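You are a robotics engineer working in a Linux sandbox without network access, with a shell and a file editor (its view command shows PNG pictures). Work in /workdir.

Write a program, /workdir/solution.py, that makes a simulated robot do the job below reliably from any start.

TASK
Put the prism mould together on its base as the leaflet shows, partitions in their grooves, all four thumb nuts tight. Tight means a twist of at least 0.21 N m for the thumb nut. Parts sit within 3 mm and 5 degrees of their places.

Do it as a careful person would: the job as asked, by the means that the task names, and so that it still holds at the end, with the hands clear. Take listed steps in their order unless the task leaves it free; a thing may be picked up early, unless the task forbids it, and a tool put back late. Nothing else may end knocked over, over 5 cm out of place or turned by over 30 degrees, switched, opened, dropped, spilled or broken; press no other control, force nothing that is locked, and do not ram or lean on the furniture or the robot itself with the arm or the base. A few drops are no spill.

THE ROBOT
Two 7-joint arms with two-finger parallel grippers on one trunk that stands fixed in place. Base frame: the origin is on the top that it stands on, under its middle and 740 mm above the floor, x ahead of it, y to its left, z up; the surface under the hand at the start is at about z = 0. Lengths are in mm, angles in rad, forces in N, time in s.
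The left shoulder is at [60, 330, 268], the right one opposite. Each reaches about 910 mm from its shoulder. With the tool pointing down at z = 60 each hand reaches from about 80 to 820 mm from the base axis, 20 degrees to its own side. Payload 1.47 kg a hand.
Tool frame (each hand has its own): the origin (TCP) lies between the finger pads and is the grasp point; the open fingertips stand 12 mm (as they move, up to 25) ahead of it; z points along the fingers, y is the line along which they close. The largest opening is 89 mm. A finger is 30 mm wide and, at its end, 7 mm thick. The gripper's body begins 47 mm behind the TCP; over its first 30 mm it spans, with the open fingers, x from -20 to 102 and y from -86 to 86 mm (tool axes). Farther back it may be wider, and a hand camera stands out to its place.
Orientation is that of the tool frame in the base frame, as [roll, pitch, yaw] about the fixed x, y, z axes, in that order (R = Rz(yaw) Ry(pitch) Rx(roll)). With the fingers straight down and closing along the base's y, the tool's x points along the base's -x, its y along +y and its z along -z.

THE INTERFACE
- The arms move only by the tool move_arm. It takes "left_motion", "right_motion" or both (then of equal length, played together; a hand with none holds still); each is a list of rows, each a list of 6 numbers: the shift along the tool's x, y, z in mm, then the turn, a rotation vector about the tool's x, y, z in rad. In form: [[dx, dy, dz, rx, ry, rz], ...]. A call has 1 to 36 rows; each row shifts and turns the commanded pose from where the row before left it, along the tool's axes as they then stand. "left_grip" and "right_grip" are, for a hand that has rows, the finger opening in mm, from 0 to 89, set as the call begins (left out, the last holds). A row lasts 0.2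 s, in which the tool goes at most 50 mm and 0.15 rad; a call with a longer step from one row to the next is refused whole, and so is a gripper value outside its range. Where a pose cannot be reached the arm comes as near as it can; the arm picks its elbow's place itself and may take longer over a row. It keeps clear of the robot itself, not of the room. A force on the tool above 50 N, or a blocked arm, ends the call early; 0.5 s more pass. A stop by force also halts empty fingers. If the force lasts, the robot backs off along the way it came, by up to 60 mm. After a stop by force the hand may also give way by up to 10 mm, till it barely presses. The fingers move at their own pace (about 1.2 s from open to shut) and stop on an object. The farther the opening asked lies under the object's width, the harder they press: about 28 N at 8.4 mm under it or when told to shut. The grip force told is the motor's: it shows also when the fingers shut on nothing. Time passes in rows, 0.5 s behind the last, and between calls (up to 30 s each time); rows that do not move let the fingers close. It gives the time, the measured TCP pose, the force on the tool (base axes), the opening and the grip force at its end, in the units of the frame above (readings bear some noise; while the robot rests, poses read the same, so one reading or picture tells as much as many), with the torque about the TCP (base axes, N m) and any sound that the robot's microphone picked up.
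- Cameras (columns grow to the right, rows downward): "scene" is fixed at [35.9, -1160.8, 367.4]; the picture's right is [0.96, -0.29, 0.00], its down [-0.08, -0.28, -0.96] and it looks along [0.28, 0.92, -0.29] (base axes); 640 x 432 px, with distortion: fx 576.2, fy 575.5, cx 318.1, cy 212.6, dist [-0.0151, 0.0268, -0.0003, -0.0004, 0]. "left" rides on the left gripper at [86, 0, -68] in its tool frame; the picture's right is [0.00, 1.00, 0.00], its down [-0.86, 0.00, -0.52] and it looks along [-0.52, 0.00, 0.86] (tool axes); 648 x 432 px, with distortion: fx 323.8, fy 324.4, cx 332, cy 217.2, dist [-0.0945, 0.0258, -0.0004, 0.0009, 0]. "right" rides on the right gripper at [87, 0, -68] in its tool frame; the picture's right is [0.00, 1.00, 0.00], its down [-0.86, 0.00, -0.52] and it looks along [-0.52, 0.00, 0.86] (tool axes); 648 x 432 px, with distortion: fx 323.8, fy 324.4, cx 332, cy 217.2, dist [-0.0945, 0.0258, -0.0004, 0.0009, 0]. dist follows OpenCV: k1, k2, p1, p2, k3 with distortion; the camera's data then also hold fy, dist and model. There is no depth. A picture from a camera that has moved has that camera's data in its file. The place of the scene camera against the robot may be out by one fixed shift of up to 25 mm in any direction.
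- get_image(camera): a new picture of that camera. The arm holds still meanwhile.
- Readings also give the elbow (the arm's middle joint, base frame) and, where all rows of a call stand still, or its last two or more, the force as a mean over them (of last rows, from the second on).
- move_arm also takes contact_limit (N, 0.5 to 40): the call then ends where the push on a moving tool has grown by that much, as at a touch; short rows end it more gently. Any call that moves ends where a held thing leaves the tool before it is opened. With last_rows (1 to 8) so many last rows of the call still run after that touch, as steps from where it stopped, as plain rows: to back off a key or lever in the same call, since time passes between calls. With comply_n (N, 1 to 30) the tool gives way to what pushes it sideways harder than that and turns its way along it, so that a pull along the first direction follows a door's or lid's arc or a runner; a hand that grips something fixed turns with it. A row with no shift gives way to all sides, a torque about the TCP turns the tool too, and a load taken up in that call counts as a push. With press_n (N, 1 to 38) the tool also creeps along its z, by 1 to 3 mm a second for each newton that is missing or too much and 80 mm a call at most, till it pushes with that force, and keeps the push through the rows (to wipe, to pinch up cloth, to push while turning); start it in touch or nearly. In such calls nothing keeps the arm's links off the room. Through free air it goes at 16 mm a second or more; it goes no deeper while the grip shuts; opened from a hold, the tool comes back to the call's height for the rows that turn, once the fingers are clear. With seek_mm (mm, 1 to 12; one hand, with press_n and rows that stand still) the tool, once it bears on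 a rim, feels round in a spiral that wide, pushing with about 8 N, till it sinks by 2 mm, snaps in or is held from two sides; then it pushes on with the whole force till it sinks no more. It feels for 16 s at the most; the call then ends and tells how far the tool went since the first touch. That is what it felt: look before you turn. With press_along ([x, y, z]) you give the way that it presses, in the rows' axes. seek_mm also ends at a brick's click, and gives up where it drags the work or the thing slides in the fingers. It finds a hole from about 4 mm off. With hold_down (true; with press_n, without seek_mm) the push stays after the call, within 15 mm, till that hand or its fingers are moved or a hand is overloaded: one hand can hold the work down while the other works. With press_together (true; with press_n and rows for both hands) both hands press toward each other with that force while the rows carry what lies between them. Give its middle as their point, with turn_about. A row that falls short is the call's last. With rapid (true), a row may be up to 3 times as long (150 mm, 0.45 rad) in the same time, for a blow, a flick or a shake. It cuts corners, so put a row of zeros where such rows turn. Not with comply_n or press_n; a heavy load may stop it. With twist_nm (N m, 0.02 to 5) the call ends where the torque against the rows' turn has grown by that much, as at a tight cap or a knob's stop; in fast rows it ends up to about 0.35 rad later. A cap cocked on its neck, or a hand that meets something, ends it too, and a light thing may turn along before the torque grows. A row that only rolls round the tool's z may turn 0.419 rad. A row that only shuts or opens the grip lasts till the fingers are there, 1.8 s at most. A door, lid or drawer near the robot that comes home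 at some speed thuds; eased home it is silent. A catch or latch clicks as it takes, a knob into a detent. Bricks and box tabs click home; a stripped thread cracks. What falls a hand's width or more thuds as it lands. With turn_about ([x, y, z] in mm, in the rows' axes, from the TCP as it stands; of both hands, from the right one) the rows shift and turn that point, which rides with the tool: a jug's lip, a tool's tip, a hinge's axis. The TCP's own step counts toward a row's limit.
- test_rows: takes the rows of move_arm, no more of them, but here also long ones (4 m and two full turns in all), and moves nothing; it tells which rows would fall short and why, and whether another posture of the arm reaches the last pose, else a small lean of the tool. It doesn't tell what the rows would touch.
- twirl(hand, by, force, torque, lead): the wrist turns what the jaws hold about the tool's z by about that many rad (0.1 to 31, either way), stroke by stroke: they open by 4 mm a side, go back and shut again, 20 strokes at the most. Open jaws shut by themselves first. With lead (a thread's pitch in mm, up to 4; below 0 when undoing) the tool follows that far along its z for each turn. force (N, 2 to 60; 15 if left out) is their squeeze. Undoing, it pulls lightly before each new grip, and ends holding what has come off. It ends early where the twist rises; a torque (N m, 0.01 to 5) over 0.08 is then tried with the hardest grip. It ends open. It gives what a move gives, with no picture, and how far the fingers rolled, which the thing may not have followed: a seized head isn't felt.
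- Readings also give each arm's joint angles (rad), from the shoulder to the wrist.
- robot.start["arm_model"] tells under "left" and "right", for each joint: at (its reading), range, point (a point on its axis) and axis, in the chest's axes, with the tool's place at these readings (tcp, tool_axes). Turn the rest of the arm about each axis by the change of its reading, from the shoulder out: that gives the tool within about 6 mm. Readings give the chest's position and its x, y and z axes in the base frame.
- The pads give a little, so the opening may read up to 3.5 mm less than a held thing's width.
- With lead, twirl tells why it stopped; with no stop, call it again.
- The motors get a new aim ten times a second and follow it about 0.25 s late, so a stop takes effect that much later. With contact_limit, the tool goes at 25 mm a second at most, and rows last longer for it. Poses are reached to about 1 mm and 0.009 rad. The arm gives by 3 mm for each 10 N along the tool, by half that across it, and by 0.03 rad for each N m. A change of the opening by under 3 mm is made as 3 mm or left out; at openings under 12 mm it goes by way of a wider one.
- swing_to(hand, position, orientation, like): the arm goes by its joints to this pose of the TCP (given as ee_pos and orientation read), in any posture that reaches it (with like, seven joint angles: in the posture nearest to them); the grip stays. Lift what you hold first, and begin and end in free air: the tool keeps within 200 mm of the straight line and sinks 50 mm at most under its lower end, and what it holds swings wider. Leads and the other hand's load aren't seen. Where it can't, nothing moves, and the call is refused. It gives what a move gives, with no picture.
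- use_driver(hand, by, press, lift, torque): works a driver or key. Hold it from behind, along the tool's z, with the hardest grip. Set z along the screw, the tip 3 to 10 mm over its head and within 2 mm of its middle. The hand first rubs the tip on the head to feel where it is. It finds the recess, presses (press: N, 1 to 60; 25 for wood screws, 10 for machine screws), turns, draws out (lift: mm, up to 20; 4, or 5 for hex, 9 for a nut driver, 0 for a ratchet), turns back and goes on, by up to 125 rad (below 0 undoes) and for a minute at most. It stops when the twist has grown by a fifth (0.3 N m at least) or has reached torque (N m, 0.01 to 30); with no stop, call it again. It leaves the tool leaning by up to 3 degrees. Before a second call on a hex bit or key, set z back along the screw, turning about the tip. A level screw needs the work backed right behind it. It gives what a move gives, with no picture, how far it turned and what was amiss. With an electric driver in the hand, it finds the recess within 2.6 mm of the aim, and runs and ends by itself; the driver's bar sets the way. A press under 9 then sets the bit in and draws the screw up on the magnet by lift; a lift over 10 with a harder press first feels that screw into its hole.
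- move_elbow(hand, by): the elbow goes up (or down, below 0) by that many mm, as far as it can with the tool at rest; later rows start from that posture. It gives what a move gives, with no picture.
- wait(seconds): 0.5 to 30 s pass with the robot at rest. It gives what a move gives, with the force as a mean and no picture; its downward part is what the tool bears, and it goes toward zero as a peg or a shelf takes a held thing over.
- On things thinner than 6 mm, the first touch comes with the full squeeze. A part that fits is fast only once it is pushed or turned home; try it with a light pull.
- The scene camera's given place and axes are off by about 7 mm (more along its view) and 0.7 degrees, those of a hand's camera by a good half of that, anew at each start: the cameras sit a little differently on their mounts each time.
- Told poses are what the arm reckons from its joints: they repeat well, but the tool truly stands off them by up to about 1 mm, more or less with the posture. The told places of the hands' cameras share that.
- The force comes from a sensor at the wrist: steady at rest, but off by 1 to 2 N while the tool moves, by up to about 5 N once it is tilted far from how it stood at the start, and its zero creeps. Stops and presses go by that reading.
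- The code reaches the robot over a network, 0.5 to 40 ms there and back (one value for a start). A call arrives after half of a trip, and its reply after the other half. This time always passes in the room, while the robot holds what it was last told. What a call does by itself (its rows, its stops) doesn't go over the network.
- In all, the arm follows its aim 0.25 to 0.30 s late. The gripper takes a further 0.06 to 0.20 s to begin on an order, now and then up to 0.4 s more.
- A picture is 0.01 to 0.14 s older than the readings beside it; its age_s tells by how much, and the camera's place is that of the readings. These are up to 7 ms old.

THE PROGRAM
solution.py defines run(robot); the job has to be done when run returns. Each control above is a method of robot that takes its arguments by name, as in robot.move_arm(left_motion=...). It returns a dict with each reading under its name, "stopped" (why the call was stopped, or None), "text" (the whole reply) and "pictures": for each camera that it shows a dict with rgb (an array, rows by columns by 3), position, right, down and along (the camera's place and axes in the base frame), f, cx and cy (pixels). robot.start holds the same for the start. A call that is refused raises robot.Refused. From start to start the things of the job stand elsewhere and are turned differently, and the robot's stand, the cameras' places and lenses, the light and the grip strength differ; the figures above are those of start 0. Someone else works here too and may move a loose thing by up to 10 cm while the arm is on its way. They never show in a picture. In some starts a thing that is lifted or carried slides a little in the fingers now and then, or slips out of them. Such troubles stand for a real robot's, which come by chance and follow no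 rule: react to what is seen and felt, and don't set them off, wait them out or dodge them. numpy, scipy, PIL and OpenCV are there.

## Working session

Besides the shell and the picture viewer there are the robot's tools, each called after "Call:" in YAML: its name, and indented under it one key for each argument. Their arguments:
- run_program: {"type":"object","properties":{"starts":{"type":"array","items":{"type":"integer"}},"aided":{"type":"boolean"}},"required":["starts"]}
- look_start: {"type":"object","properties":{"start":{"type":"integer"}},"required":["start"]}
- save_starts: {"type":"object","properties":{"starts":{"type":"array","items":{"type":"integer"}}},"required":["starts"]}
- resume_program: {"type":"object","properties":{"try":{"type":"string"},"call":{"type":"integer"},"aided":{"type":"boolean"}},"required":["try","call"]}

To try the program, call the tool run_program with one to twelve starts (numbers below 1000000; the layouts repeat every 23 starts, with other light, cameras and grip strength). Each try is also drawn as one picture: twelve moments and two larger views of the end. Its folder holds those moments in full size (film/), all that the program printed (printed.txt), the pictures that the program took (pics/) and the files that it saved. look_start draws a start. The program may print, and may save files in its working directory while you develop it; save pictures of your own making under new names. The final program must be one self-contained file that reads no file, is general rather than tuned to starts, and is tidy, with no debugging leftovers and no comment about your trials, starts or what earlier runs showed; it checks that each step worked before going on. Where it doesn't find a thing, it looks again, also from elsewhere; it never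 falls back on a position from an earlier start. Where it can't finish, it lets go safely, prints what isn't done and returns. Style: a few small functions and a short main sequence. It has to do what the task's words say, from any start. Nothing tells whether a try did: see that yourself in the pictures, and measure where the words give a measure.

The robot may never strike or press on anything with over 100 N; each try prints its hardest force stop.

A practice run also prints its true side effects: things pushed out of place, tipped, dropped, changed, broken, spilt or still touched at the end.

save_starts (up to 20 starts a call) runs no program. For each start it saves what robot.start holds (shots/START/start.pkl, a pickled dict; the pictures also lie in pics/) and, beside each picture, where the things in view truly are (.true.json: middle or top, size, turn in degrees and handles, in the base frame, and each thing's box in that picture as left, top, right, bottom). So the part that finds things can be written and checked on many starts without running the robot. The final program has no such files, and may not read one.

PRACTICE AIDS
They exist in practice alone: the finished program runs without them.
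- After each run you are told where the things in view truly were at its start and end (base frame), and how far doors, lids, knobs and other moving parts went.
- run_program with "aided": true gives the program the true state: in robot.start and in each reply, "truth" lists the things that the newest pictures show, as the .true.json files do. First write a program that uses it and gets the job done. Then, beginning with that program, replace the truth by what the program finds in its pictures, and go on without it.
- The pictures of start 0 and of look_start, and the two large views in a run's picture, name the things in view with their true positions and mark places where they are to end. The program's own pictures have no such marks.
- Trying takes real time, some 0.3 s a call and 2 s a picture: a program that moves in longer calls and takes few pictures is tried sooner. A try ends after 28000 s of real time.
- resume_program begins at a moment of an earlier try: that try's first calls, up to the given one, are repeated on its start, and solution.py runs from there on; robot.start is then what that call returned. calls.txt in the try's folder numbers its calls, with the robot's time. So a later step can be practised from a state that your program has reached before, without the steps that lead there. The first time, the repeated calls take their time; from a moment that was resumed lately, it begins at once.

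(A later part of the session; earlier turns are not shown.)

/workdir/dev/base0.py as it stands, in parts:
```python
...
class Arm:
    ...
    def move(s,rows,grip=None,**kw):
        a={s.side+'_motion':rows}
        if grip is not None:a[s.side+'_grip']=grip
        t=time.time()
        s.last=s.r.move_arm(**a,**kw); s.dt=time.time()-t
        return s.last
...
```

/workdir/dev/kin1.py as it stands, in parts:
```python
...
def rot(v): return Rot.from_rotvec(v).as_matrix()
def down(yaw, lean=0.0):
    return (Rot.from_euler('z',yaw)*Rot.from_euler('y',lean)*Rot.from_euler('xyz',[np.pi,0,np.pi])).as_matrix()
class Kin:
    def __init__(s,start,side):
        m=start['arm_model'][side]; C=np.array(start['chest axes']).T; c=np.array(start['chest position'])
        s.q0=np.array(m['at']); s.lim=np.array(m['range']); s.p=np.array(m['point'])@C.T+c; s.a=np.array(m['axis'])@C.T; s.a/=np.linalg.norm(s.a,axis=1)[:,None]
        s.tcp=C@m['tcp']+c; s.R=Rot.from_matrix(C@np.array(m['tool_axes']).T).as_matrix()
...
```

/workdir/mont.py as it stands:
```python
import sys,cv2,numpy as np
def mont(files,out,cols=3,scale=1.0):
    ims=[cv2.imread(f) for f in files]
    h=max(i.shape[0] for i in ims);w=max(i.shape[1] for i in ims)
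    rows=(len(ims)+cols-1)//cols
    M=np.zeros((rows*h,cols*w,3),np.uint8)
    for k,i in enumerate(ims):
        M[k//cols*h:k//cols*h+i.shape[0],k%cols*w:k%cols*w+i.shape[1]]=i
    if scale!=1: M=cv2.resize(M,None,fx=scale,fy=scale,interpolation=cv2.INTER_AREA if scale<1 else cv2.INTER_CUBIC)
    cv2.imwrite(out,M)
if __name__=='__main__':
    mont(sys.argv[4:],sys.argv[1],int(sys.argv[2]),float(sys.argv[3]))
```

```bash
cd /workdir; cut -c1-200 runs/006_start0/printed.txt | head -17
```

```text
go [350 250 350] -> [349.7, 250.3, 350.1] [-3.14, 0.0, 3.142] None [0.279, -0.599, -0.007, 2.229, -0.003, 1.511, -2.869] 2.1 []
ok [ -71. -511.   54.] [-0.84 -0.48 -0.99  2.91  2.1  -0.55 -0.4 ] dev 0.03 dq 2.11 t 5.2 real 1.8 None []
ok [ -42. -462.   47.] [-0.62 -0.6  -1.13  2.96  2.14 -0.74  0.24] dev 0.01 dq 0.62 t 1.5 real 1.2 None []
REF [  -8. -443.   74.] [-1.21 -0.47 -0.71  2.9   2.71 -0.67  0.35] it found no way there; nothing moved
ok [  -8. -440.   77.] [-1.02  0.54 -1.62  2.74 -2.47 -0.99  1.58] dev 0.03 dq 4.62 t 5.9 real 3.7 None []
REF [ -14. -435.   55.] [ 0.44  0.56 -2.29  2.99 -2.84 -0.49 -2.95] it found no way there; nothing moved
ok [ -62. -511.   48.] [-1.75  0.19 -0.79  2.58 -2.61 -0.64 -0.25] dev 0.05 dq 1.80 t 2.8 real 1.7 None []
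ok [ -56. -504.   84.] [-0.81  0.58 -1.78  2.67 -2.32 -0.93  2.95] dev 0.05 dq 3.21 t 4.2 real 2.7 None []
REF [   2. -424.   98.] [-0.82 -0.65 -0.75  2.94  2.57 -0.93  0.9 ] it found no way there; nothing moved
REF [ -16. -433.   45.] [-0.53  0.3  -2.05  2.88 -2.6  -0.61  1.08] it found no way there; nothing moved
ok [ -58. -466.   97.] [-0.75  0.87 -2.25  3.   -2.11 -1.07  2.52] dev 0.02 dq 0.47 t 1.4 real 0.8 None []
REF [ -13. -460.   83.] [-0.63 -0.62 -0.87  2.94  2.36 -0.87  2.86] it found no way there; nothing moved
ok [ -30. -489.   61.] [-1.1   0.14 -1.31  2.64 -2.73 -0.68  1.42] dev 0.05 dq 1.08 t 2.0 real 1.2 None []
REF [ -82. -479.   56.] [ 2.44 -0.52  1.26  2.78 -2.32 -0.66  1.76] it found no way there; nothing moved
REF [   4. -402.   62.] [-0.89  0.45 -1.8   2.87 -2.57 -0.82  2.17] it found no way there; nothing moved
ok [ -58. -481.   88.] [-0.27  0.63 -2.3   2.87 -2.38 -0.72  2.22] dev 0.02 dq 0.94 t 1.9 real 1.0 None []
REF [ -44. -460.   58.] [-2.59 -0.54  0.24  3.04 -2.83 -0.34 -1.11] it found no way there; nothing moved
```

View /workdir/runs/006_start0/film.png

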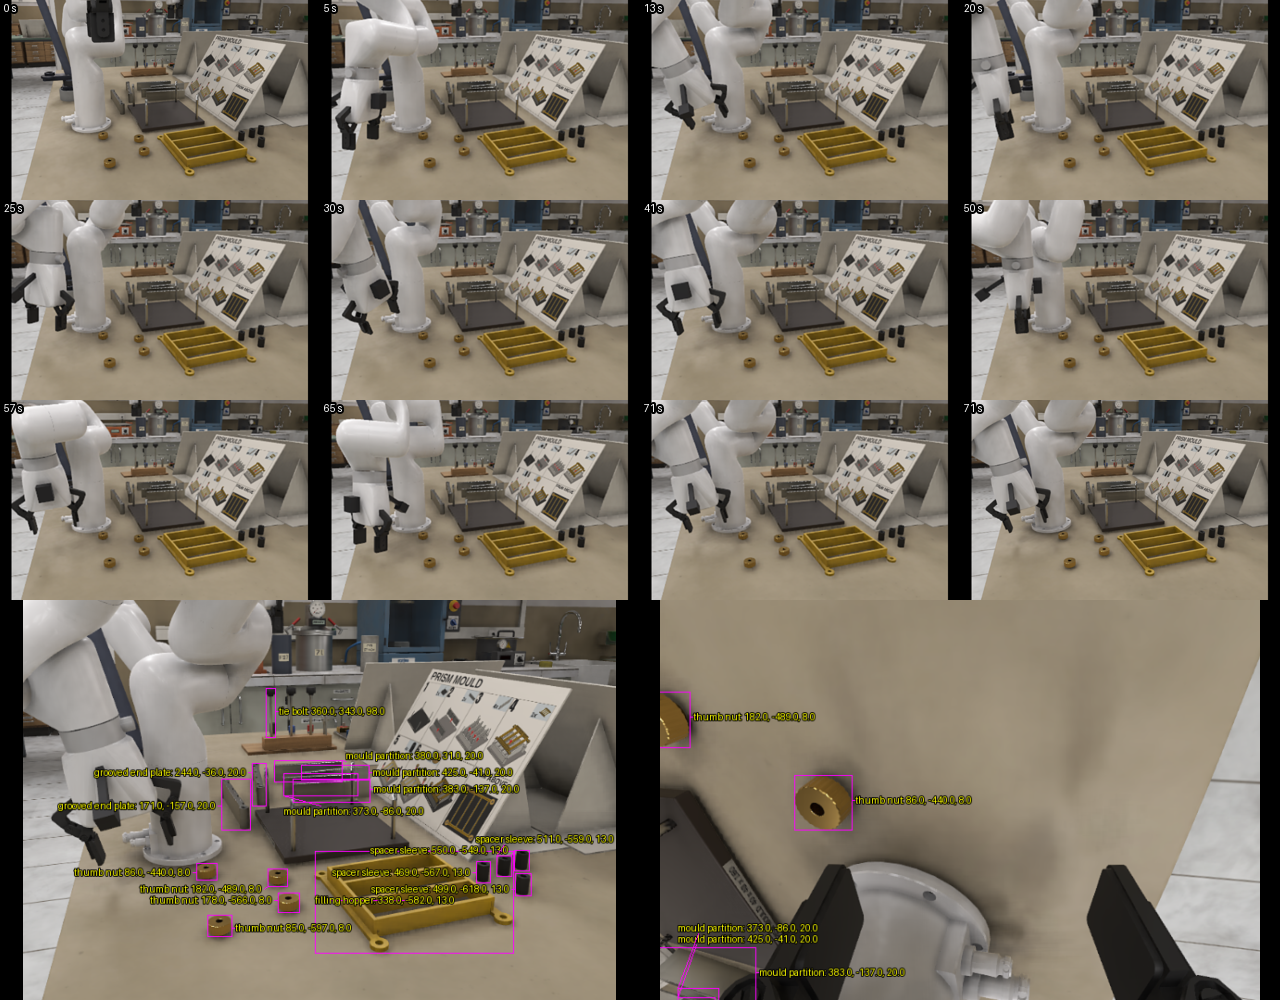

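```bash
cd /workdir; python3 mont.py v/a.png 4 0.75 $(for i in 3 4 5 6 7 8 10 11 12 14 15 16 17 18 19 20 21 22; do echo shots/$i/pics/000_scene.png; done)
```

```text
(no output)
```

View /workdir/v/a.png

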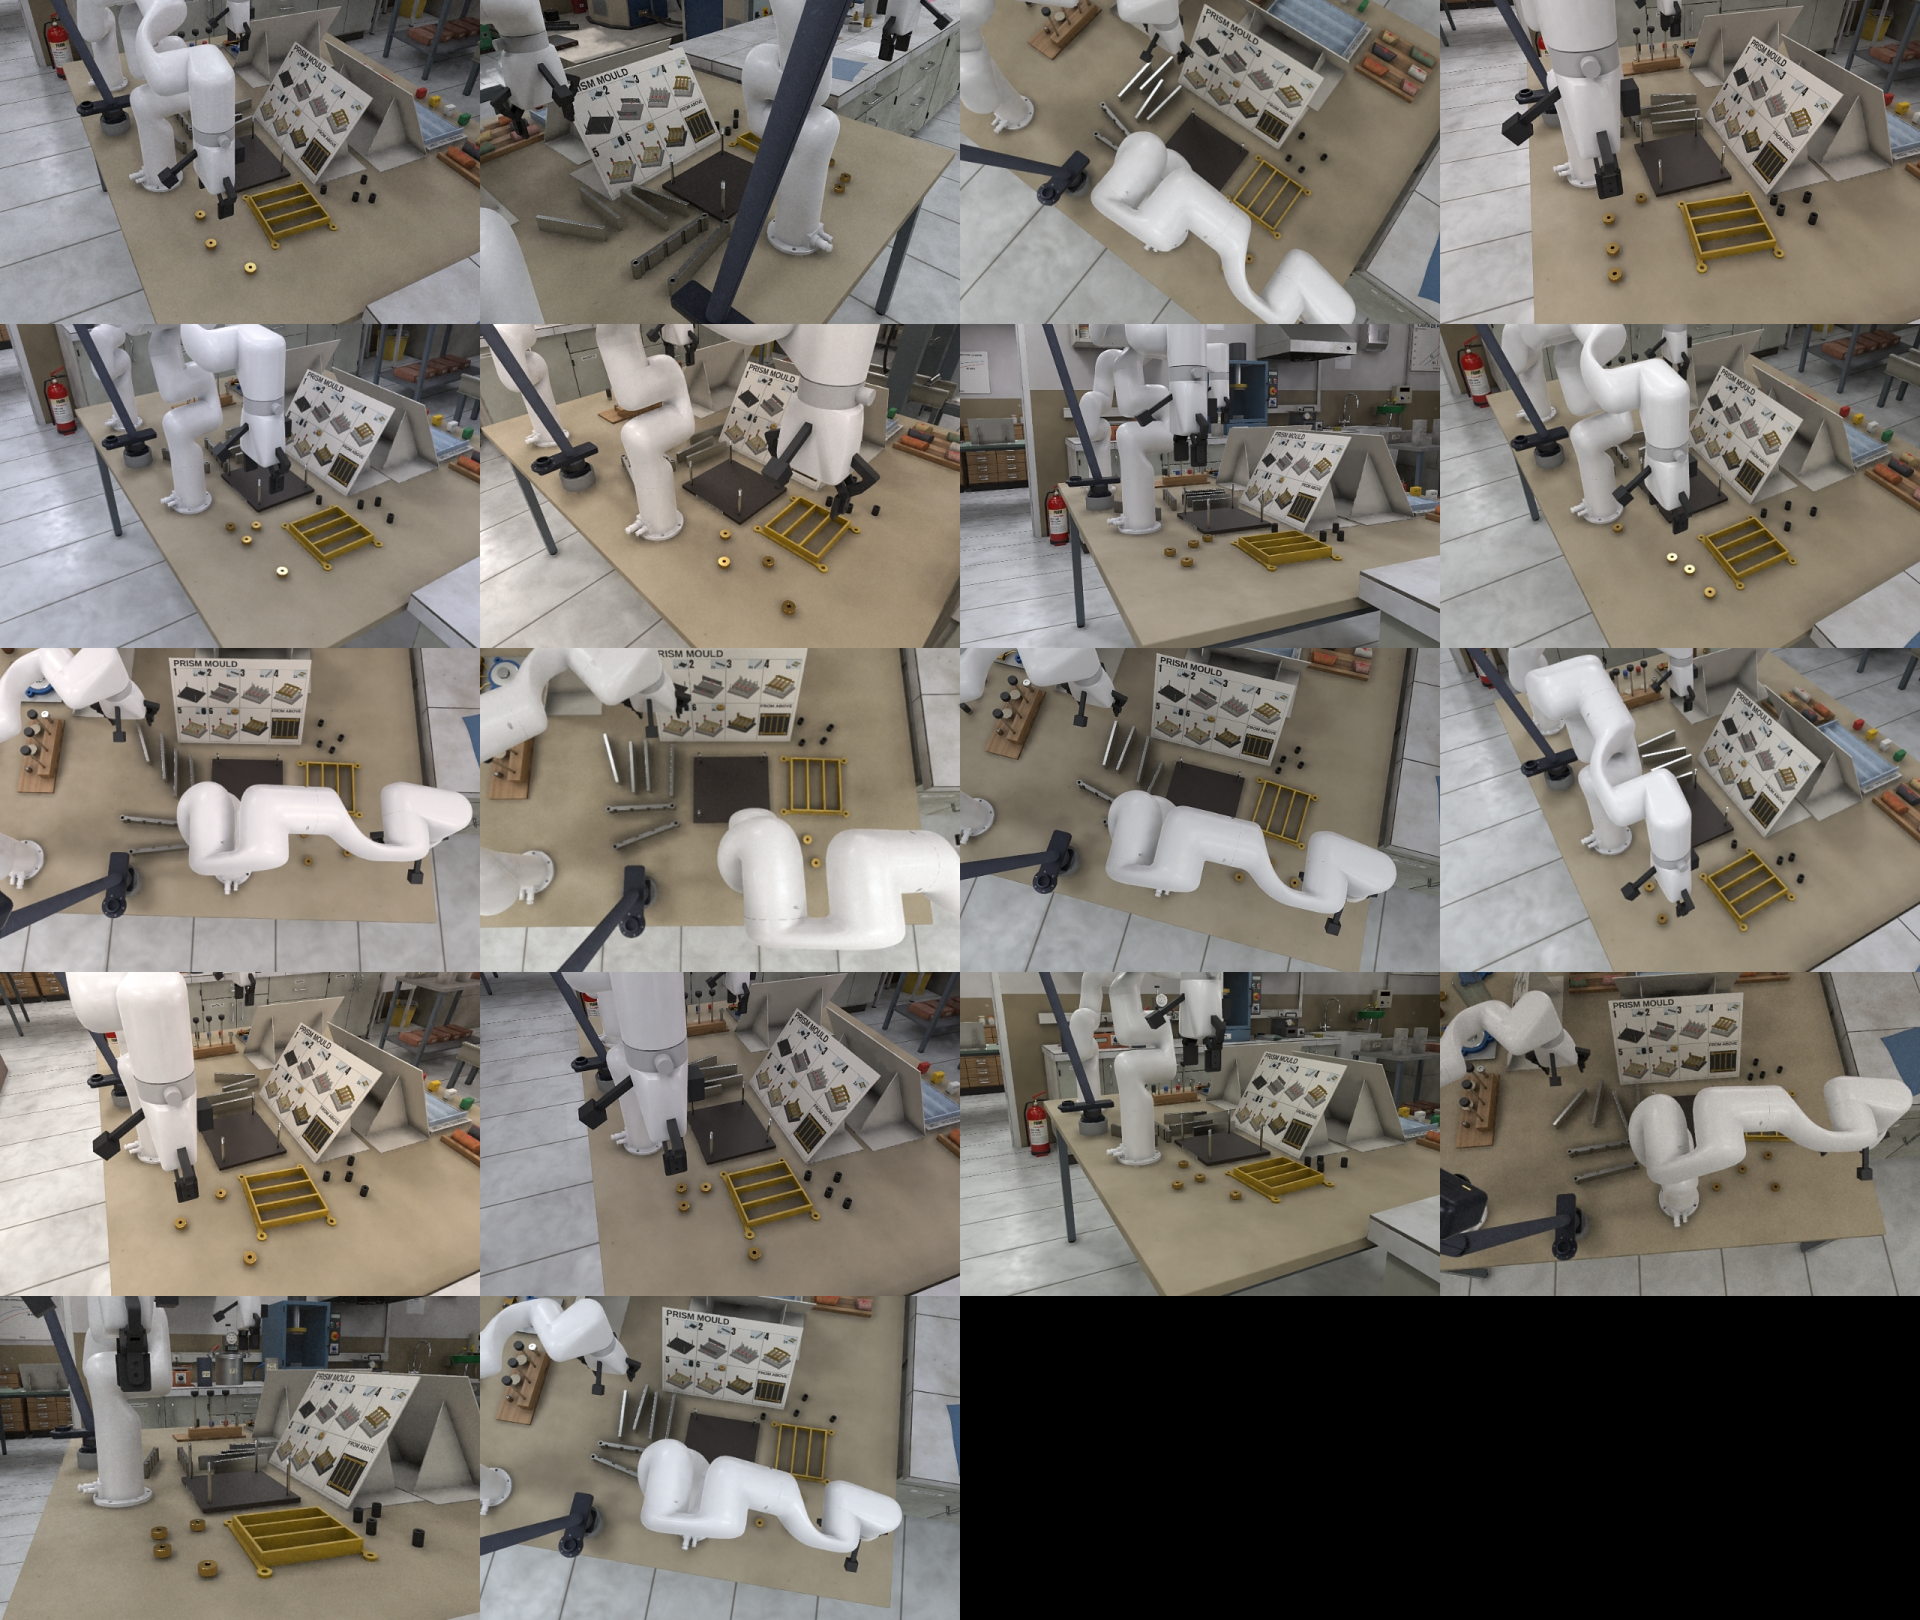

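```bash
cd /workdir; mkdir -p src; cat > src/a_geometry.py <<'E'
"""Puts the prism mould together: end plates, partitions, hopper, sleeves and thumb nuts."""
import itertools

import cv2
import numpy as np
from scipy.spatial.transform import Rotation

# ---------------------------------------------------------------- geometry (mm, rad)

inv, norm = np.linalg.inv, np.linalg.norm
X, Y, Z = np.eye(3)


def pose(place=(0, 0, 0), turn=(0, 0, 0)):
    """The 4 x 4 pose at a place, turned by a rotation vector."""
    T = np.eye(4)
    T[:3, :3] = Rotation.from_rotvec(turn).as_matrix()
    T[:3, 3] = place
    return T


def apply(T, points):
    return points @ T[:3, :3].T + T[:3, 3]


def turn_of(T):
    return Rotation.from_matrix(T[:3, :3]).as_rotvec()


def steps(a, b, spacing):
    """Points from a to b, both included, at most `spacing` apart."""
    return np.linspace(a, b, int(np.ceil(norm(np.subtract(b, a)) / spacing)) + 1)


class Box:
    def __init__(self, xs, ys, zs):
        self.lo, self.hi = np.sort([xs, ys, zs]).T.astype(float)

    def distance(self, points):
        d = np.maximum(self.lo - points, points - self.hi)
        return norm(np.maximum(d, 0), axis=-1) + np.minimum(d.max(-1), 0)

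    def crossed(self, points, rays):
        """Which of the stretches from the points along the rays pass through the solid."""
        rays = np.where(np.abs(rays) < 1e-9, 1e-9, rays)
        a, b = (self.lo - points) / rays, (self.hi - points) / rays
        return np.minimum(a, b).max(1).clip(0) < np.maximum(a, b).min(1).clip(None, 1)

    def edges(self, eye, spacing):
        """Points on the edges, each with the edge's direction."""
        for k, (i, j) in enumerate(((1, 2), (0, 2), (0, 1))):
            for a, b in itertools.product((self.lo, self.hi), repeat=2):
                n = max(1, round((self.hi[k] - self.lo[k]) / spacing))
                p = np.zeros((n, 3))
                p[:, k] = self.lo[k] + (self.hi[k] - self.lo[k]) * (np.arange(n) + 0.5) / n
                p[:, i], p[:, j] = a[i], b[j]
                yield np.c_[p, np.tile(np.eye(3)[k], (n, 1))]


class Tube:
    """An upright cylinder with a bore."""

    def __init__(self, x, y, radius, zs, bore=0.0):
        self.middle, self.radius, self.bore = np.array([x, y, 0.0]), radius, bore
        self.lo, self.hi = np.array([x - radius, y - radius, zs[0]]), np.array([x + radius, y + radius, zs[1]])

    def distance(self, points):
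        z = points[..., 2]
        d = np.stack([norm((points - self.middle)[..., :2], axis=-1) - self.radius,
                      np.maximum(self.lo[2] - z, z - self.hi[2])], -1)
        return norm(np.maximum(d, 0), axis=-1) + np.minimum(d.max(-1), 0)

    def crossed(self, points, rays):
        rays = np.where(np.abs(rays) < 1e-9, 1e-9, rays)
        a, b = (self.lo[2] - points[:, 2]) / rays[:, 2], (self.hi[2] - points[:, 2]) / rays[:, 2]
        first, last = np.minimum(a, b).clip(0), np.maximum(a, b).clip(None, 1)
        p, d = (points - self.middle)[:, :2], rays[:, :2]
        nearest = np.clip(-(p * d).sum(1) / (d * d).sum(1), first, last)
        off = [norm(p + t[:, None] * d, axis=1) for t in (nearest, first, last)]
        return (first < last) & (off[0] < self.radius) & (np.maximum(off[1], off[2]) > self.bore + 0.05)

    def edges(self, eye, spacing):
        for r, z in itertools.product({self.radius, self.bore} - {0}, (self.lo[2], self.hi[2])):
            a = np.linspace(0, 2 * np.pi, max(12, int(9 * r / spacing)), endpoint=False)
            yield np.c_[self.middle[:2] + r * np.c_[np.cos(a), np.sin(a)], z + 0 * a, -np.sin(a), np.cos(a), 0 * a]
        x, y, _ = eye - self.middle
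        if np.hypot(x, y) > 2 * self.radius:
            z = steps(self.lo[2] + 1.5, self.hi[2] - 1.5, spacing)[:, None]
            for a in np.arctan2(y, x) + np.array([-1, 1]) * np.arccos(self.radius / np.hypot(x, y)):
                yield np.c_[self.middle + self.radius * np.array([np.cos(a), np.sin(a), 0]) + z * Z, 0 * z + Z]
E
cat > dev/v0.py <<'E'
import sys,pickle
exec(open('/workdir/src/a_geometry.py').read())
class View:
    def __init__(s,pic):
        s.pic=pic; s.rgb=pic['rgb']; s.told=np.eye(4)
        s.told[:3,:3]=Rotation.from_matrix(np.array([pic['right'],pic['down'],pic['along']]).T).as_matrix(); s.told[:3,3]=pic['position']
        s.img=cv2.GaussianBlur(np.log(s.rgb.astype(np.float32)+25),(0,0),0.6)
    def project(s,P):
        k1,k2,p1,p2,k3=s.pic['dist']; z=np.maximum(P[...,2],1e-3); x=P[...,0]/z;y=P[...,1]/z; r=x*x+y*y; g=1+r*(k1+r*(k2+r*k3))
        return np.stack([s.pic['f']*(x*g+2*p1*x*y+p2*(r+2*x*x))+s.pic['cx'], s.pic['fy']*(y*g+p1*(r+2*y*y)+2*p2*x*y)+s.pic['cy']],-1)
def look(img,uv): return cv2.remap(img,uv[...,0].astype(np.float32),uv[...,1].astype(np.float32),cv2.INTER_LINEAR,borderMode=cv2.BORDER_REPLICATE)
def ortho(v,C,T,xr,yr,z,res):
    xs=np.arange(*xr,res);ys=np.arange(yr[1],yr[0],-res); gx,gy=np.meshgrid(xs,ys); P=np.stack([gx,gy,0*gx+z],-1)
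    uv=v.project(apply(inv(C)@T,P)).astype(np.float32)
    im=cv2.remap(v.rgb,uv[...,0],uv[...,1],cv2.INTER_CUBIC)[...,::-1].copy()
    return im
def ticks(im,xr,yr,res,step=5):
    for x in np.arange(np.ceil(xr[0]/step)*step,xr[1],step):
        u=int(round((x-xr[0])/res)); im[::6,min(u,im.shape[1]-1)]=(0,255,0) if x%(2*step) else (0,0,255)
        if x%(2*step)==0: cv2.putText(im,str(int(x)),(u+2,12),0,0.42,(0,255,255),1)
    for y in np.arange(np.ceil(yr[0]/step)*step,yr[1],step):
        u=int(round((yr[1]-y)/res)); im[min(u,im.shape[0]-1),::6]=(0,255,0) if y%(2*step) else (0,0,255)
        if y%(2*step)==0: cv2.putText(im,str(int(y)),(2,u-2),0,0.42,(0,255,255),1)
    return im
def finger_free(v,uv):
    return ~((uv[:,1]>275)&(np.abs(uv[:,0]-340)>105))&(uv[:,0]>4)&(uv[:,0]<643)&(uv[:,1]>4)&(uv[:,1]<427)
def outline(solids,eye,spacing=3):
    out=[]
    for s in solids:
        e=np.vstack(list(s.edges(eye,spacing))); out.append(e)
    return out
def gfit(views,build,x0,sig,reaches=(8,5,3,2,2,1.5,1.5),keep=None,verbose=True):
    """build(x)->(mount list per view, [(solids,T)])"""
    x=np.array(x0,float); sig=np.array(sig,float); x0=x.copy()
    for reach in reaches:
        mounts,objs=build(x); sel=[]
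        for v,M in zip(views,mounts):
            C=v.told@M
            for oi,(solids,T) in enumerate(objs):
                eye=(inv(T)@C)[:3,3]
                for si,s in enumerate(solids):
                    e=np.vstack(list(s.edges(eye,3))); p=e[:,:3]; ray=eye-p; q=p+0.4*ray/norm(ray,axis=1)[:,None]
                    ok=np.ones(len(p),bool)
                    for o in solids:
                        ok&=~o.crossed(q,eye-q)
                        if o is not s: ok&=o.distance(p)>0.5
                    if keep: ok&=keep(oi,si,s,e)
                    A=inv(C)@T; uv=v.project(apply(A,p)); t=v.project(apply(A,p+0.1*e[:,3:]))-uv; ln=norm(t,axis=1); t/=ln[:,None]+1e-12; n=t[:,::-1]*[1,-1]
                    ok&=finger_free(v,uv)&(apply(A,p)[:,2]>20)&(np.abs(apply(A,p)[:,:2]/apply(A,p)[:,2:]).max(1)<1.3)
                    if not ok.any(): continue
                    d=np.arange(-reach-1,reach+1.01,0.5); uv=uv[ok];n=n[ok];t=t[ok]
                    prof=sum(look(v.img,uv[:,None]+d[:,None]*n[:,None]+k*t[:,None]) for k in(-1,0,1))/3
                    g=norm(prof[:,2:]-prof[:,:-2],axis=2); c=g[:,1:-1]; pk=(c>g[:,:-2])&(c>=g[:,2:]); dd=d[2:-2]
                    sc=pk*np.minimum(c,0.3)*np.exp(-0.5*(dd/reach)**2); b=sc.argmax(1); r=np.arange(len(b))
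                    a_,b_,c_=g[r,b],g[r,b+1],g[r,b+2]; off=dd[b]+0.25*(a_-c_)/np.minimum(a_-2*b_+c_,-1e-9)
                    w=np.where(sc[r,b]>0.04,np.minimum(b_,0.25)/0.25,0); off=np.where(w>0,off,0)
                    # param along edges frozen: store normalised coords
                    sel.append((views.index(v),oi,si,(p[ok]-s.lo)/(s.hi-s.lo),s,uv+off[:,None]*n,n,w,p[ok]))
        def res(x):
            mounts,objs=build(x); out=[]
            As={}
            for vi,oi,si,u,s0,uv,n,w,p0 in sel:
                s=objs[oi][0][si]
                if (vi,oi) not in As: As[vi,oi]=inv(views[vi].told@mounts[vi])@objs[oi][1]
                p=s.lo+u*(s.hi-s.lo)
                if isinstance(s,Tube) and s.bore:
                    rr=norm((p0-s0.middle)[:,:2],axis=1); inner=rr<s0.radius-0.01
                    p[inner,:2]=s.middle[:2]+(p0-s0.middle)[inner,:2]*s.bore/s0.bore
                out.append(((views[vi].project(apply(As[vi,oi],p))-uv)*n).sum(1))
            return np.concatenate(out)
        W=np.concatenate([s[7] for s in sel]); r=res(x); J=np.stack([(res(x+1e-3*sig[i]*np.eye(len(x))[i])-r)/1e-3 for i in range(len(x))],1)
        dx=np.zeros(len(x))
        for it in range(5):
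            e=r+J@dx; w=W/(1+(e/(0.3*reach))**2)/0.5**2/5
            H=(J.T*w)@J+np.eye(len(x)); dx=-np.linalg.solve(H,(J.T*w)@r+(x-x0)/sig)
        x=x+dx*sig
    e=r+J@dx
    if verbose:
        vi=np.concatenate([[s[0]]*len(s[7]) for s in sel])
        print('n',(W>0).sum(),'med',[round(float(np.median(np.abs(e[(W>0)&(vi==i)]))),2) for i in np.unique(vi)])
    return x,np.sqrt(np.diag(inv(H)))*sig,sel
np.set_printoptions(suppress=True,linewidth=200,precision=3)
E
cat > t4.py <<'E'
exec(open('dev/v0.py').read())
S=pickle.load(open('runs/005_start0/S.pkl','rb'))
views=[View(s['pic']) for s in S if s['tag']=='base']
def build(x):
    M=pose(x[:3],x[3:6]); L,Wd,t,sx,sy,h,r=x[9:16]
    solids=[Box((-L/2,L/2),(-Wd/2,Wd/2),(0,t))]+[Tube(a*sx,b*sy,r,(t,h)) for a in(-1,1) for b in(-1,1)]
    return [M]*len(views),[(solids,pose([x[6],x[7],0],[0,0,x[8]]))]
x0=[0,0,0,0,0,0,310,-320,-np.pi/2,236,212,12,96,86,102,4]
sig=[4,4,4,.01,.01,.01,2,2,.02,.3,.3,3,2,2,.5,.5]
keep=lambda oi,si,s,e:(e[:,2]>1)
x,sd,sel=gfit(views,build,x0,sig,(10,10,8,6,5,3,3,2,2,1.5,1.5),keep)
print(x);print(sd)
np.save('dev/m005.npy',x)
ims=[]
for i,v in enumerate(views[:6]):
    im=v.rgb[...,::-1].copy()
    for s in sel:
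        if s[0]==i:
            for u,w in zip(s[5],s[7]):
                if w>0: im[int(round(u[1])),int(round(u[0]))]=(0,255,0)
    ims.append(im)
cv2.imwrite('v/a.png',np.vstack([np.hstack(ims[:3]),np.hstack(ims[3:6])]))
E
python3 t4.py
```

```text
n 3253 med [0.35, 0.31, 0.37, 0.45, 0.37, 0.33, 0.44]
[  -1.243   -0.537    3.068    0.      -0.002   -0.004  309.901 -319.261   -1.568  235.79   212.06    13.158   95.414   85.277  102.604    3.135]
[0.25  0.257 0.261 0.001 0.001 0.001 0.061 0.059 0.001 0.217 0.198 0.193 0.143 0.134 0.246 0.037]
```

View /workdir/v/a.png

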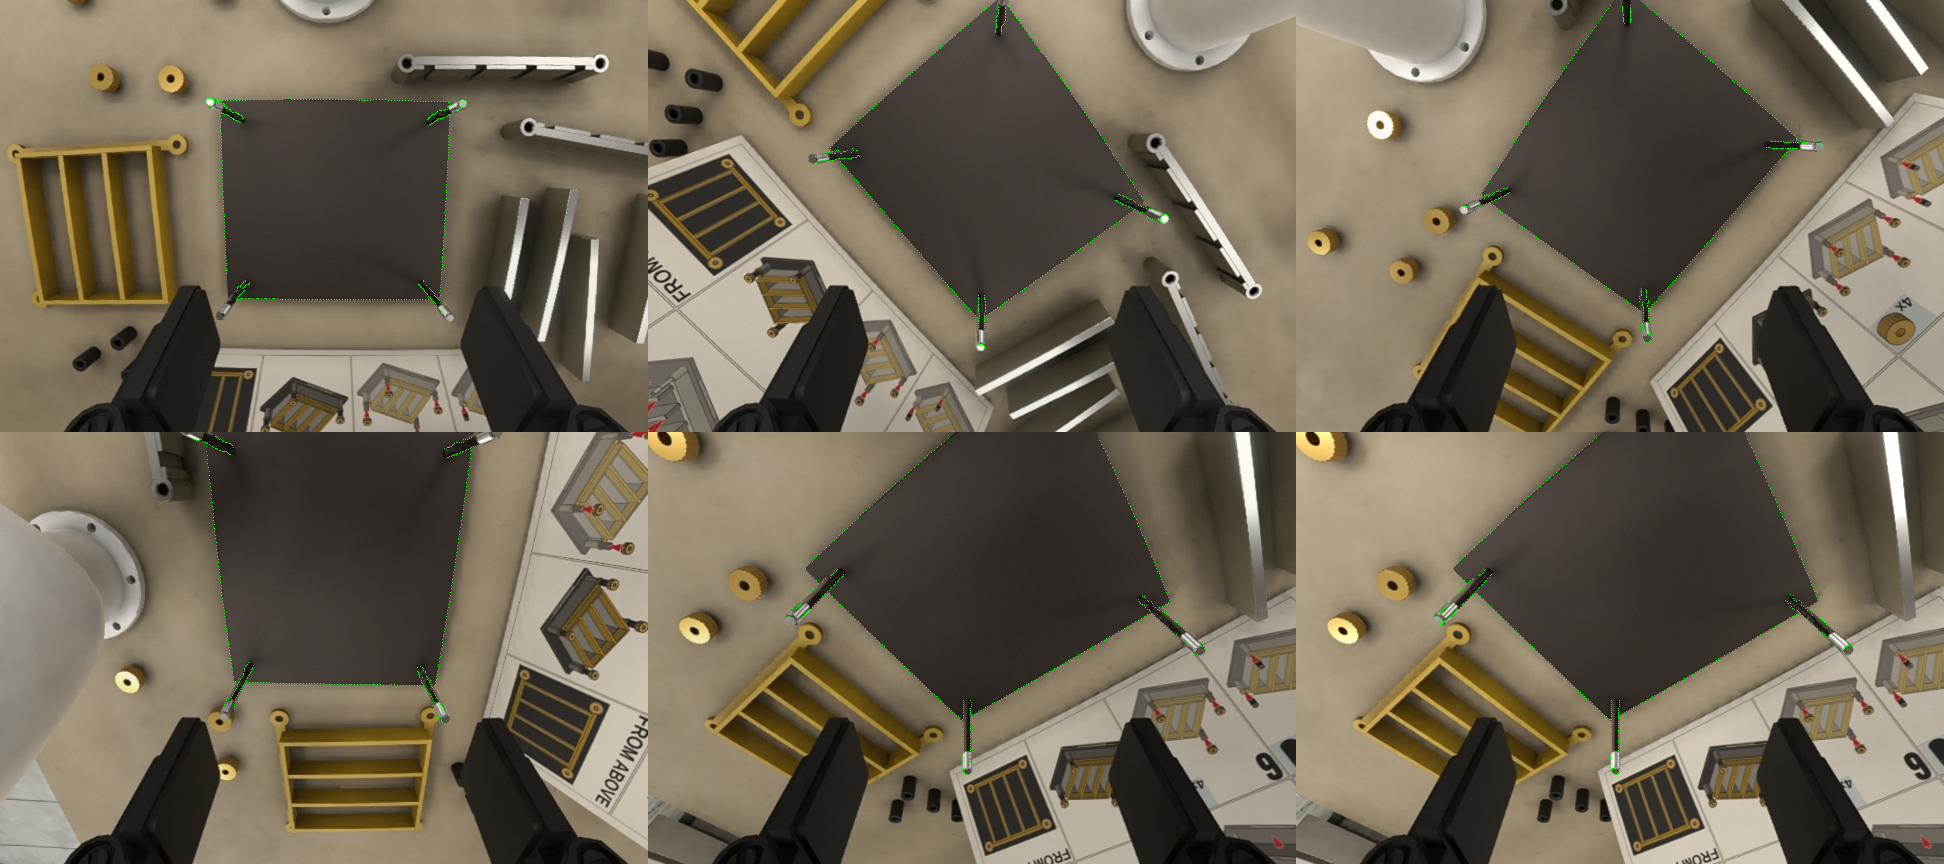

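```bash
cd /workdir; sed -i 's/np.log(s.rgb.astype(np.float32)+25)/s.rgb.astype(np.float32)\/130/' dev/v0.py; python3 t4.py; cat > t5.py <<'E'
exec(open('dev/v0.py').read())
S=pickle.load(open('runs/005_start0/S.pkl','rb')); x=np.load('dev/m005.npy'); M=pose(x[:3],x[3:6])
V=[View(s['pic']) for s in S]
Tp=pose([244,-36,0],[0,0,np.radians(82)]); Th=pose([338,-582,0],[0,0,np.radians(-88)])
def o(i,T,xr,yr,z,res): return ticks(ortho(V[i],V[i].told@M,T,xr,yr,z,res),xr,yr,res)
ims=[o(20,Tp,(-110,110),(-14,14),40,.125),o(21,Tp,(-110,110),(-14,14),40,.125),o(22,Tp,(-110,110),(-14,14),40,.125),o(29,Th,(-110,110),(-102,-68),25,.125),o(29,Th,(-110,110),(-102,-68),6,.125),o(30,Th,(-110,110),(-102,-68),6,.125)]
cv2.imwrite('v/a.png',np.vstack(ims))
E
python3 t5.py
```

```text
n 3225 med [0.37, 0.28, 0.39, 0.46, 0.34, 0.28, 0.42]
[  -1.343   -0.46     3.074    0.      -0.002   -0.003  309.951 -319.249   -1.569  235.773  212.082   13.368   95.358   85.214  102.677    3.188]
[0.257 0.263 0.268 0.001 0.001 0.001 0.063 0.061 0.001 0.219 0.199 0.198 0.146 0.136 0.251 0.038]
```

View /workdir/v/a.png

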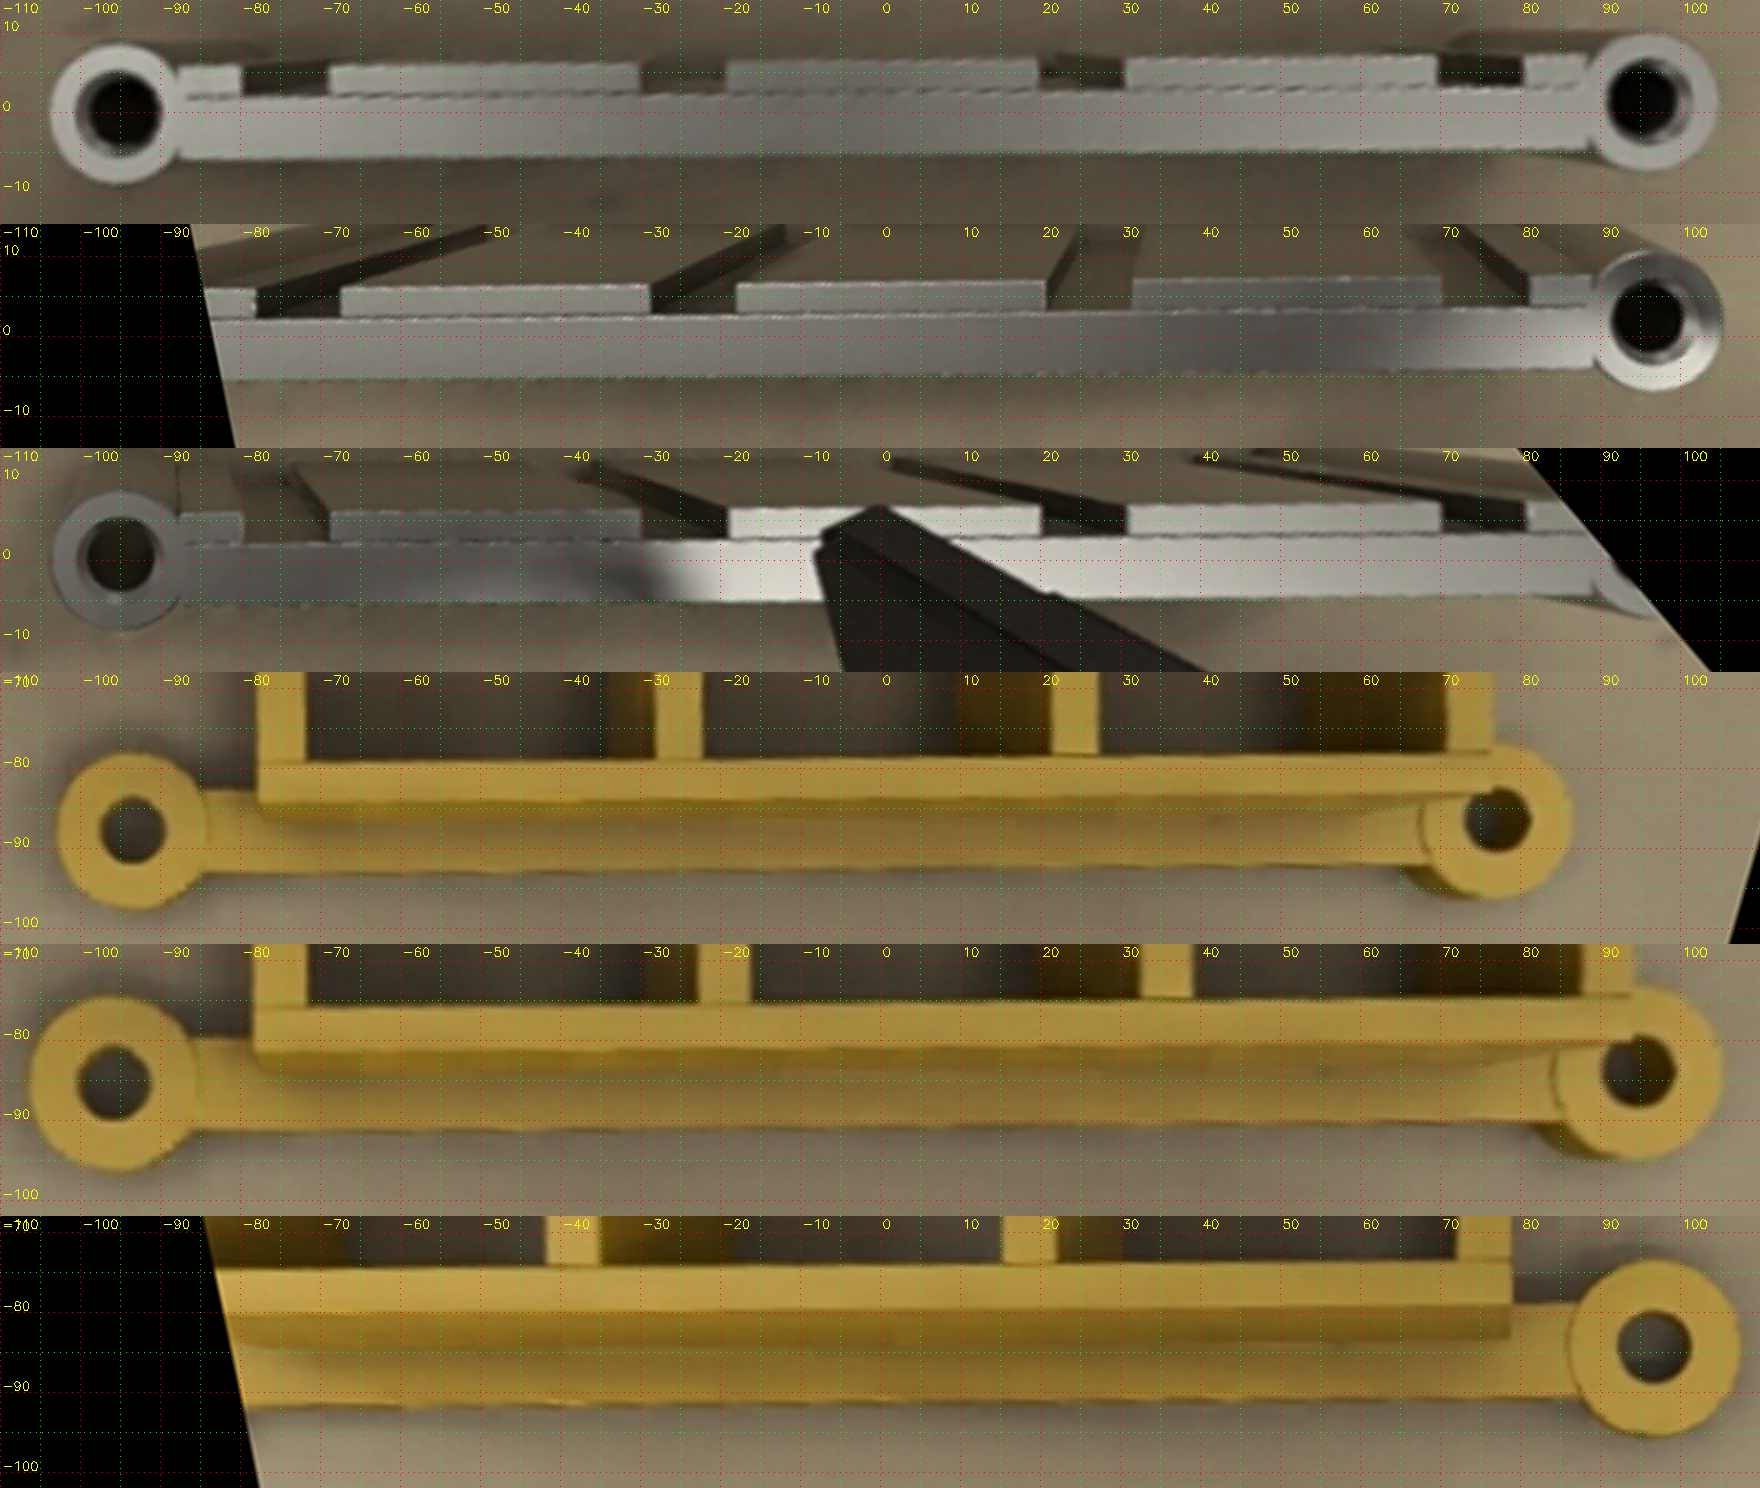

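```bash
cd /workdir; cat > t6.py <<'E'
exec(open('dev/v0.py').read())
S=pickle.load(open('runs/005_start0/S.pkl','rb')); m=np.load('dev/m005.npy'); M=pose(m[:3],m[3:6])
V=[View(s['pic']) for s in S]
S4=pickle.load(open('runs/004_start0/S.pkl','rb')); V4=[View(s['pictures']['right']) for s in S4]
def run(views,build,names,x0,sig,keep,reaches=(5,4,3,2,2,1.5,1.5)):
    n=len(x0)
    def b(x):
        return [M@pose(x[n+6*i:n+6*i+3],x[n+6*i+3:n+6*i+6]) for i in range(len(views))],build(*x[:n])
    x,sd,sel=gfit(views,b,list(x0)+[0]*6*len(views),list(sig)+[.6,.6,1,.002,.002,.002]*len(views),reaches,keep)
    print({k:(round(a,2),round(s,2)) for k,a,s in zip(names.split(),x.tolist(),sd.tolist())}); print(x[n:].reshape(-1,6)[:,:3].round(1).tolist())
def plate(x,y,a,g,back,front,r,bore):
    s=[Box((-88,88),(-back,2),(0,40))]+[Tube(k*96,0,r,(0,40),bore) for k in(-1,1)]
    e=[-88]+[c+k*g/2 for c in(-75,-25,25,75) for k in(-1,1)]+[88]
    s+=[Box(e[i:i+2],(2,front),(0,40)) for i in range(0,10,2)]
    return [(s,pose([x,y,0],[0,0,a]))]
top=lambda z:(lambda oi,si,s,e:e[:,2]>s.hi[2]-.01)
run(V[20:24],plate,'x y a g back front r bore',[244,-35,np.radians(82.3),11,6,6,9,4.5],[2,2,.02,1,1,1,1,1],top(40))
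def hopper(x,y,a,w,yi,yo,f,ft,et,r,bore,sy):
    s=[Box((c-w/2,c+w/2),(-yi,yi),(0,25)) for c in(-75,-25,25,75)]+[Box((-75-w/2,75+w/2),(k*yi,k*yo),(0,25)) for k in(-1,1)]
    s+=[Box((-86,86),(k*80,k*f),(0,ft)) for k in(-1,1)]+[Tube(k*96,j*sy,r,(0,et),bore) for k in(-1,1) for j in(-1,1)]
    return [(s,pose([x,y,0],[0,0,a]))]
run(V[26:31]+V4[9:11],hopper,'x y a w yi yo f ft et r bore sy',[338,-582,np.radians(-87.8),6,77.5,83,92,6,6,11,4.7,86],[2,2,.02,1,1,1,1,2,2,1,1,1],top(0))
def sleeves(r,bore,*p): return [([Tube(0,0,r,(0,26),bore)],pose([p[2*i],p[2*i+1],0])) for i in range(4)]
run(V[31:33]+V4[10:11],sleeves,'r bore',[9,4.7,469,-567,550,-549,499,-618,511,-559],[1,1]+[2]*8,None)
def nuts(r,bore,*p): return [([Tube(0,0,r,(0,16),bore)],pose([p[2*i],p[2*i+1],0])) for i in range(3)]
run(V[33:35]+V4[11:12],nuts,'r bore',[14,4,178,-566,182,-489,85,-597],[1,1]+[2]*6,top(0))
def base(x,y,a,t,sx,sy,h,r):
    return [([Box((-118,118),(-106,106),(0,t))]+[Tube(i*sx,j*sy,r,(h-20,h)) for i in(-1,1) for j in(-1,1)],pose([x,y,0],[0,0,a]))]
run(V[13:20]+V4[4:8],base,'x y a t sx sy h r',[310,-319.3,-np.pi/2,12,96,86,102,4],[2,2,.02,1,1,1,1,1],lambda oi,si,s,e:(e[:,2]>1)&((si==0)|(np.abs(e[:,5])>.5)|(e[:,2]>95)))
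def leaf(x,y,a,w,l,sl,z):
    return [([Box((-w/2,w/2),(0,l),(-1,0))],pose([x,y,z],[0,0,a])@pose([0,0,0],[sl,0,0]))]
run(V4[0:4],leaf,'x y a w l sl z',[483,-300,-np.pi/2,420,320,0.96,2],[10,2,.02,.1,20,.2,2],top(0),(14,14,12,10,8,6,5,4,3,2,2))
E
python3 t6.py
cat dev/base0.py dev/kin1.py - > solution.py <<'E'
def run(robot):
    np.set_printoptions(suppress=True,linewidth=200,precision=3)
    a=Arm(robot,'right'); l=Arm(robot,'left'); k=Kin(robot.start,'right'); rng=np.random.default_rng(1); out=[]
    l.go([350,250,350],down(0))
    cmd=list(a.pose())
    def go(p,R,n=None,tail=1,show=True,**kw):
        rv=Rot.from_matrix(cmd[1].T@R).as_rotvec(); d=np.array(p,float)-cmd[0]
        n=n or int(max(1,np.ceil(np.linalg.norm(d)/45),np.ceil(np.linalg.norm(rv)/.14)))
        rows=[[float(x) for x in np.r_[(cmd[1]@rot(rv*i/n)).T@d/n,rv/n]] for i in range(n)]+[[0]*6]*tail
        r=a.move(rows,**kw); cmd[:]=[np.array(p,float),R]
        pm,Rm=a.pose(); e=np.r_[pm-p,1000*Rot.from_matrix(Rm@R.T).as_rotvec()]
        if show: print(np.round(e,1),r['right_joint angles'],r['right_wrist_force'],r['clock'])
        return e
    R=down(-0.2);p=np.array([350,-600,200.])
    go(p,R)
    for ax in range(3):
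        print('axis',ax)
        for i in range(10):
            p=p+np.eye(3)[ax]*(-0.25); go(p,R,tail=0)
    print('yaw')
    for i in range(8):
        R=rot([0,0,.002])@R; go(p,R,tail=0)
    for n in (1,6):
      print('return',n)
      for i in range(7):
        d=rng.normal(0,8,3); go(p+d,R,show=False,tail=0); go(p,R,n)
    print('down')
    for i in range(8):
        p=p-[0,0,2]; go(p,R,2)
    print('contact limit')
    for i in range(5):
        p=p-[0,0,4]; go(p,R,2,contact_limit=5)
E
```

```text
n 588 med [0.1, 0.2, 0.22, 0.15]
{'x': (243.49, 0.34), 'y': (-35.0, 0.35), 'a': (1.44, 0.0), 'g': (10.85, 0.23), 'back': (5.75, 0.07), 'front': (5.98, 0.07), 'r': (8.55, 0.07), 'bore': (5.4, 0.07)}
[[0.3, -0.0, -0.5], [-0.2, 0.2, -0.7], [-0.1, 0.1, -0.4], [0.1, -0.2, -0.3]]
n 4225 med [0.12, 0.09, 0.11, 0.13, 0.12, 0.09, 0.13]
{'x': (338.83, 0.26), 'y': (-582.52, 0.25), 'a': (-1.53, 0.0), 'w': (5.82, 0.03), 'yi': (80.06, 0.05), 'yo': (84.87, 0.05), 'f': (91.87, 0.07), 'ft': (5.56, 0.31), 'et': (6.06, 0.11), 'r': (10.76, 0.04), 'bore': (4.56, 0.05), 'sy': (85.96, 0.06)}
[[-0.0, 0.1, -0.3], [0.5, -0.1, -0.7], [0.4, -0.1, -0.6], [-0.5, -0.2, -1.1], [-0.3, -0.0, -0.6], [0.1, 0.3, -0.3], [0.0, -0.6, -0.6]]
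n 684 med [0.19, 0.27, 0.28]
{'r': (8.86, 0.05), 'bore': (4.22, 0.09)}
[[-0.3, 0.1, 0.0], [0.1, -0.2, -0.3], [-0.1, -0.4, -0.8]]
n 454 med [0.22, 0.31, 0.28]
{'r': (13.43, 0.07), 'bore': (4.26, 0.06)}
[[-0.1, 0.3, 0.2], [0.0, -0.2, -0.6], [-0.1, -0.2, -0.1]]
n 3077 med [0.17, 0.12, 0.12, 0.14, 0.12, 0.13, 0.18, 0.17, 0.14, 0.49, 0.14]
{'x': (310.07, 0.24), 'y': (-319.53, 0.24), 'a': (-1.57, 0.0), 't': (13.17, 0.3), 'sx': (95.99, 0.13), 'sy': (85.71, 0.11), 'h': (101.9, 0.34), 'r': (3.01, 0.05)}
[[0.0, 0.0, 0.1], [0.2, 0.1, 0.2], [0.2, -0.0, 0.2], [0.1, 0.0, 0.1], [-0.0, -0.2, -0.0], [0.0, -0.2, -0.1], [-0.3, 0.0, 0.3], [0.1, -0.1, 0.2], [-0.1, -0.3, -0.1], [-0.0, 0.5, 0.0], [-0.1, -0.1, -0.3]]
n 1011 med [0.12, 0.07, 0.05, 0.09]
{'x': (483.31, 0.56), 'y': (-299.23, 0.44), 'a': (-1.57, 0.0), 'w': (420.01, 0.1), 'l': (300.21, 0.22), 'sl': (1.05, 0.0), 'z': (5.13, 0.56)}
[[0.3, 0.1, 0.4], [0.1, -0.2, -0.3], [-0.1, -0.1, 0.0], [-0.3, 0.0, 0.4]]
```

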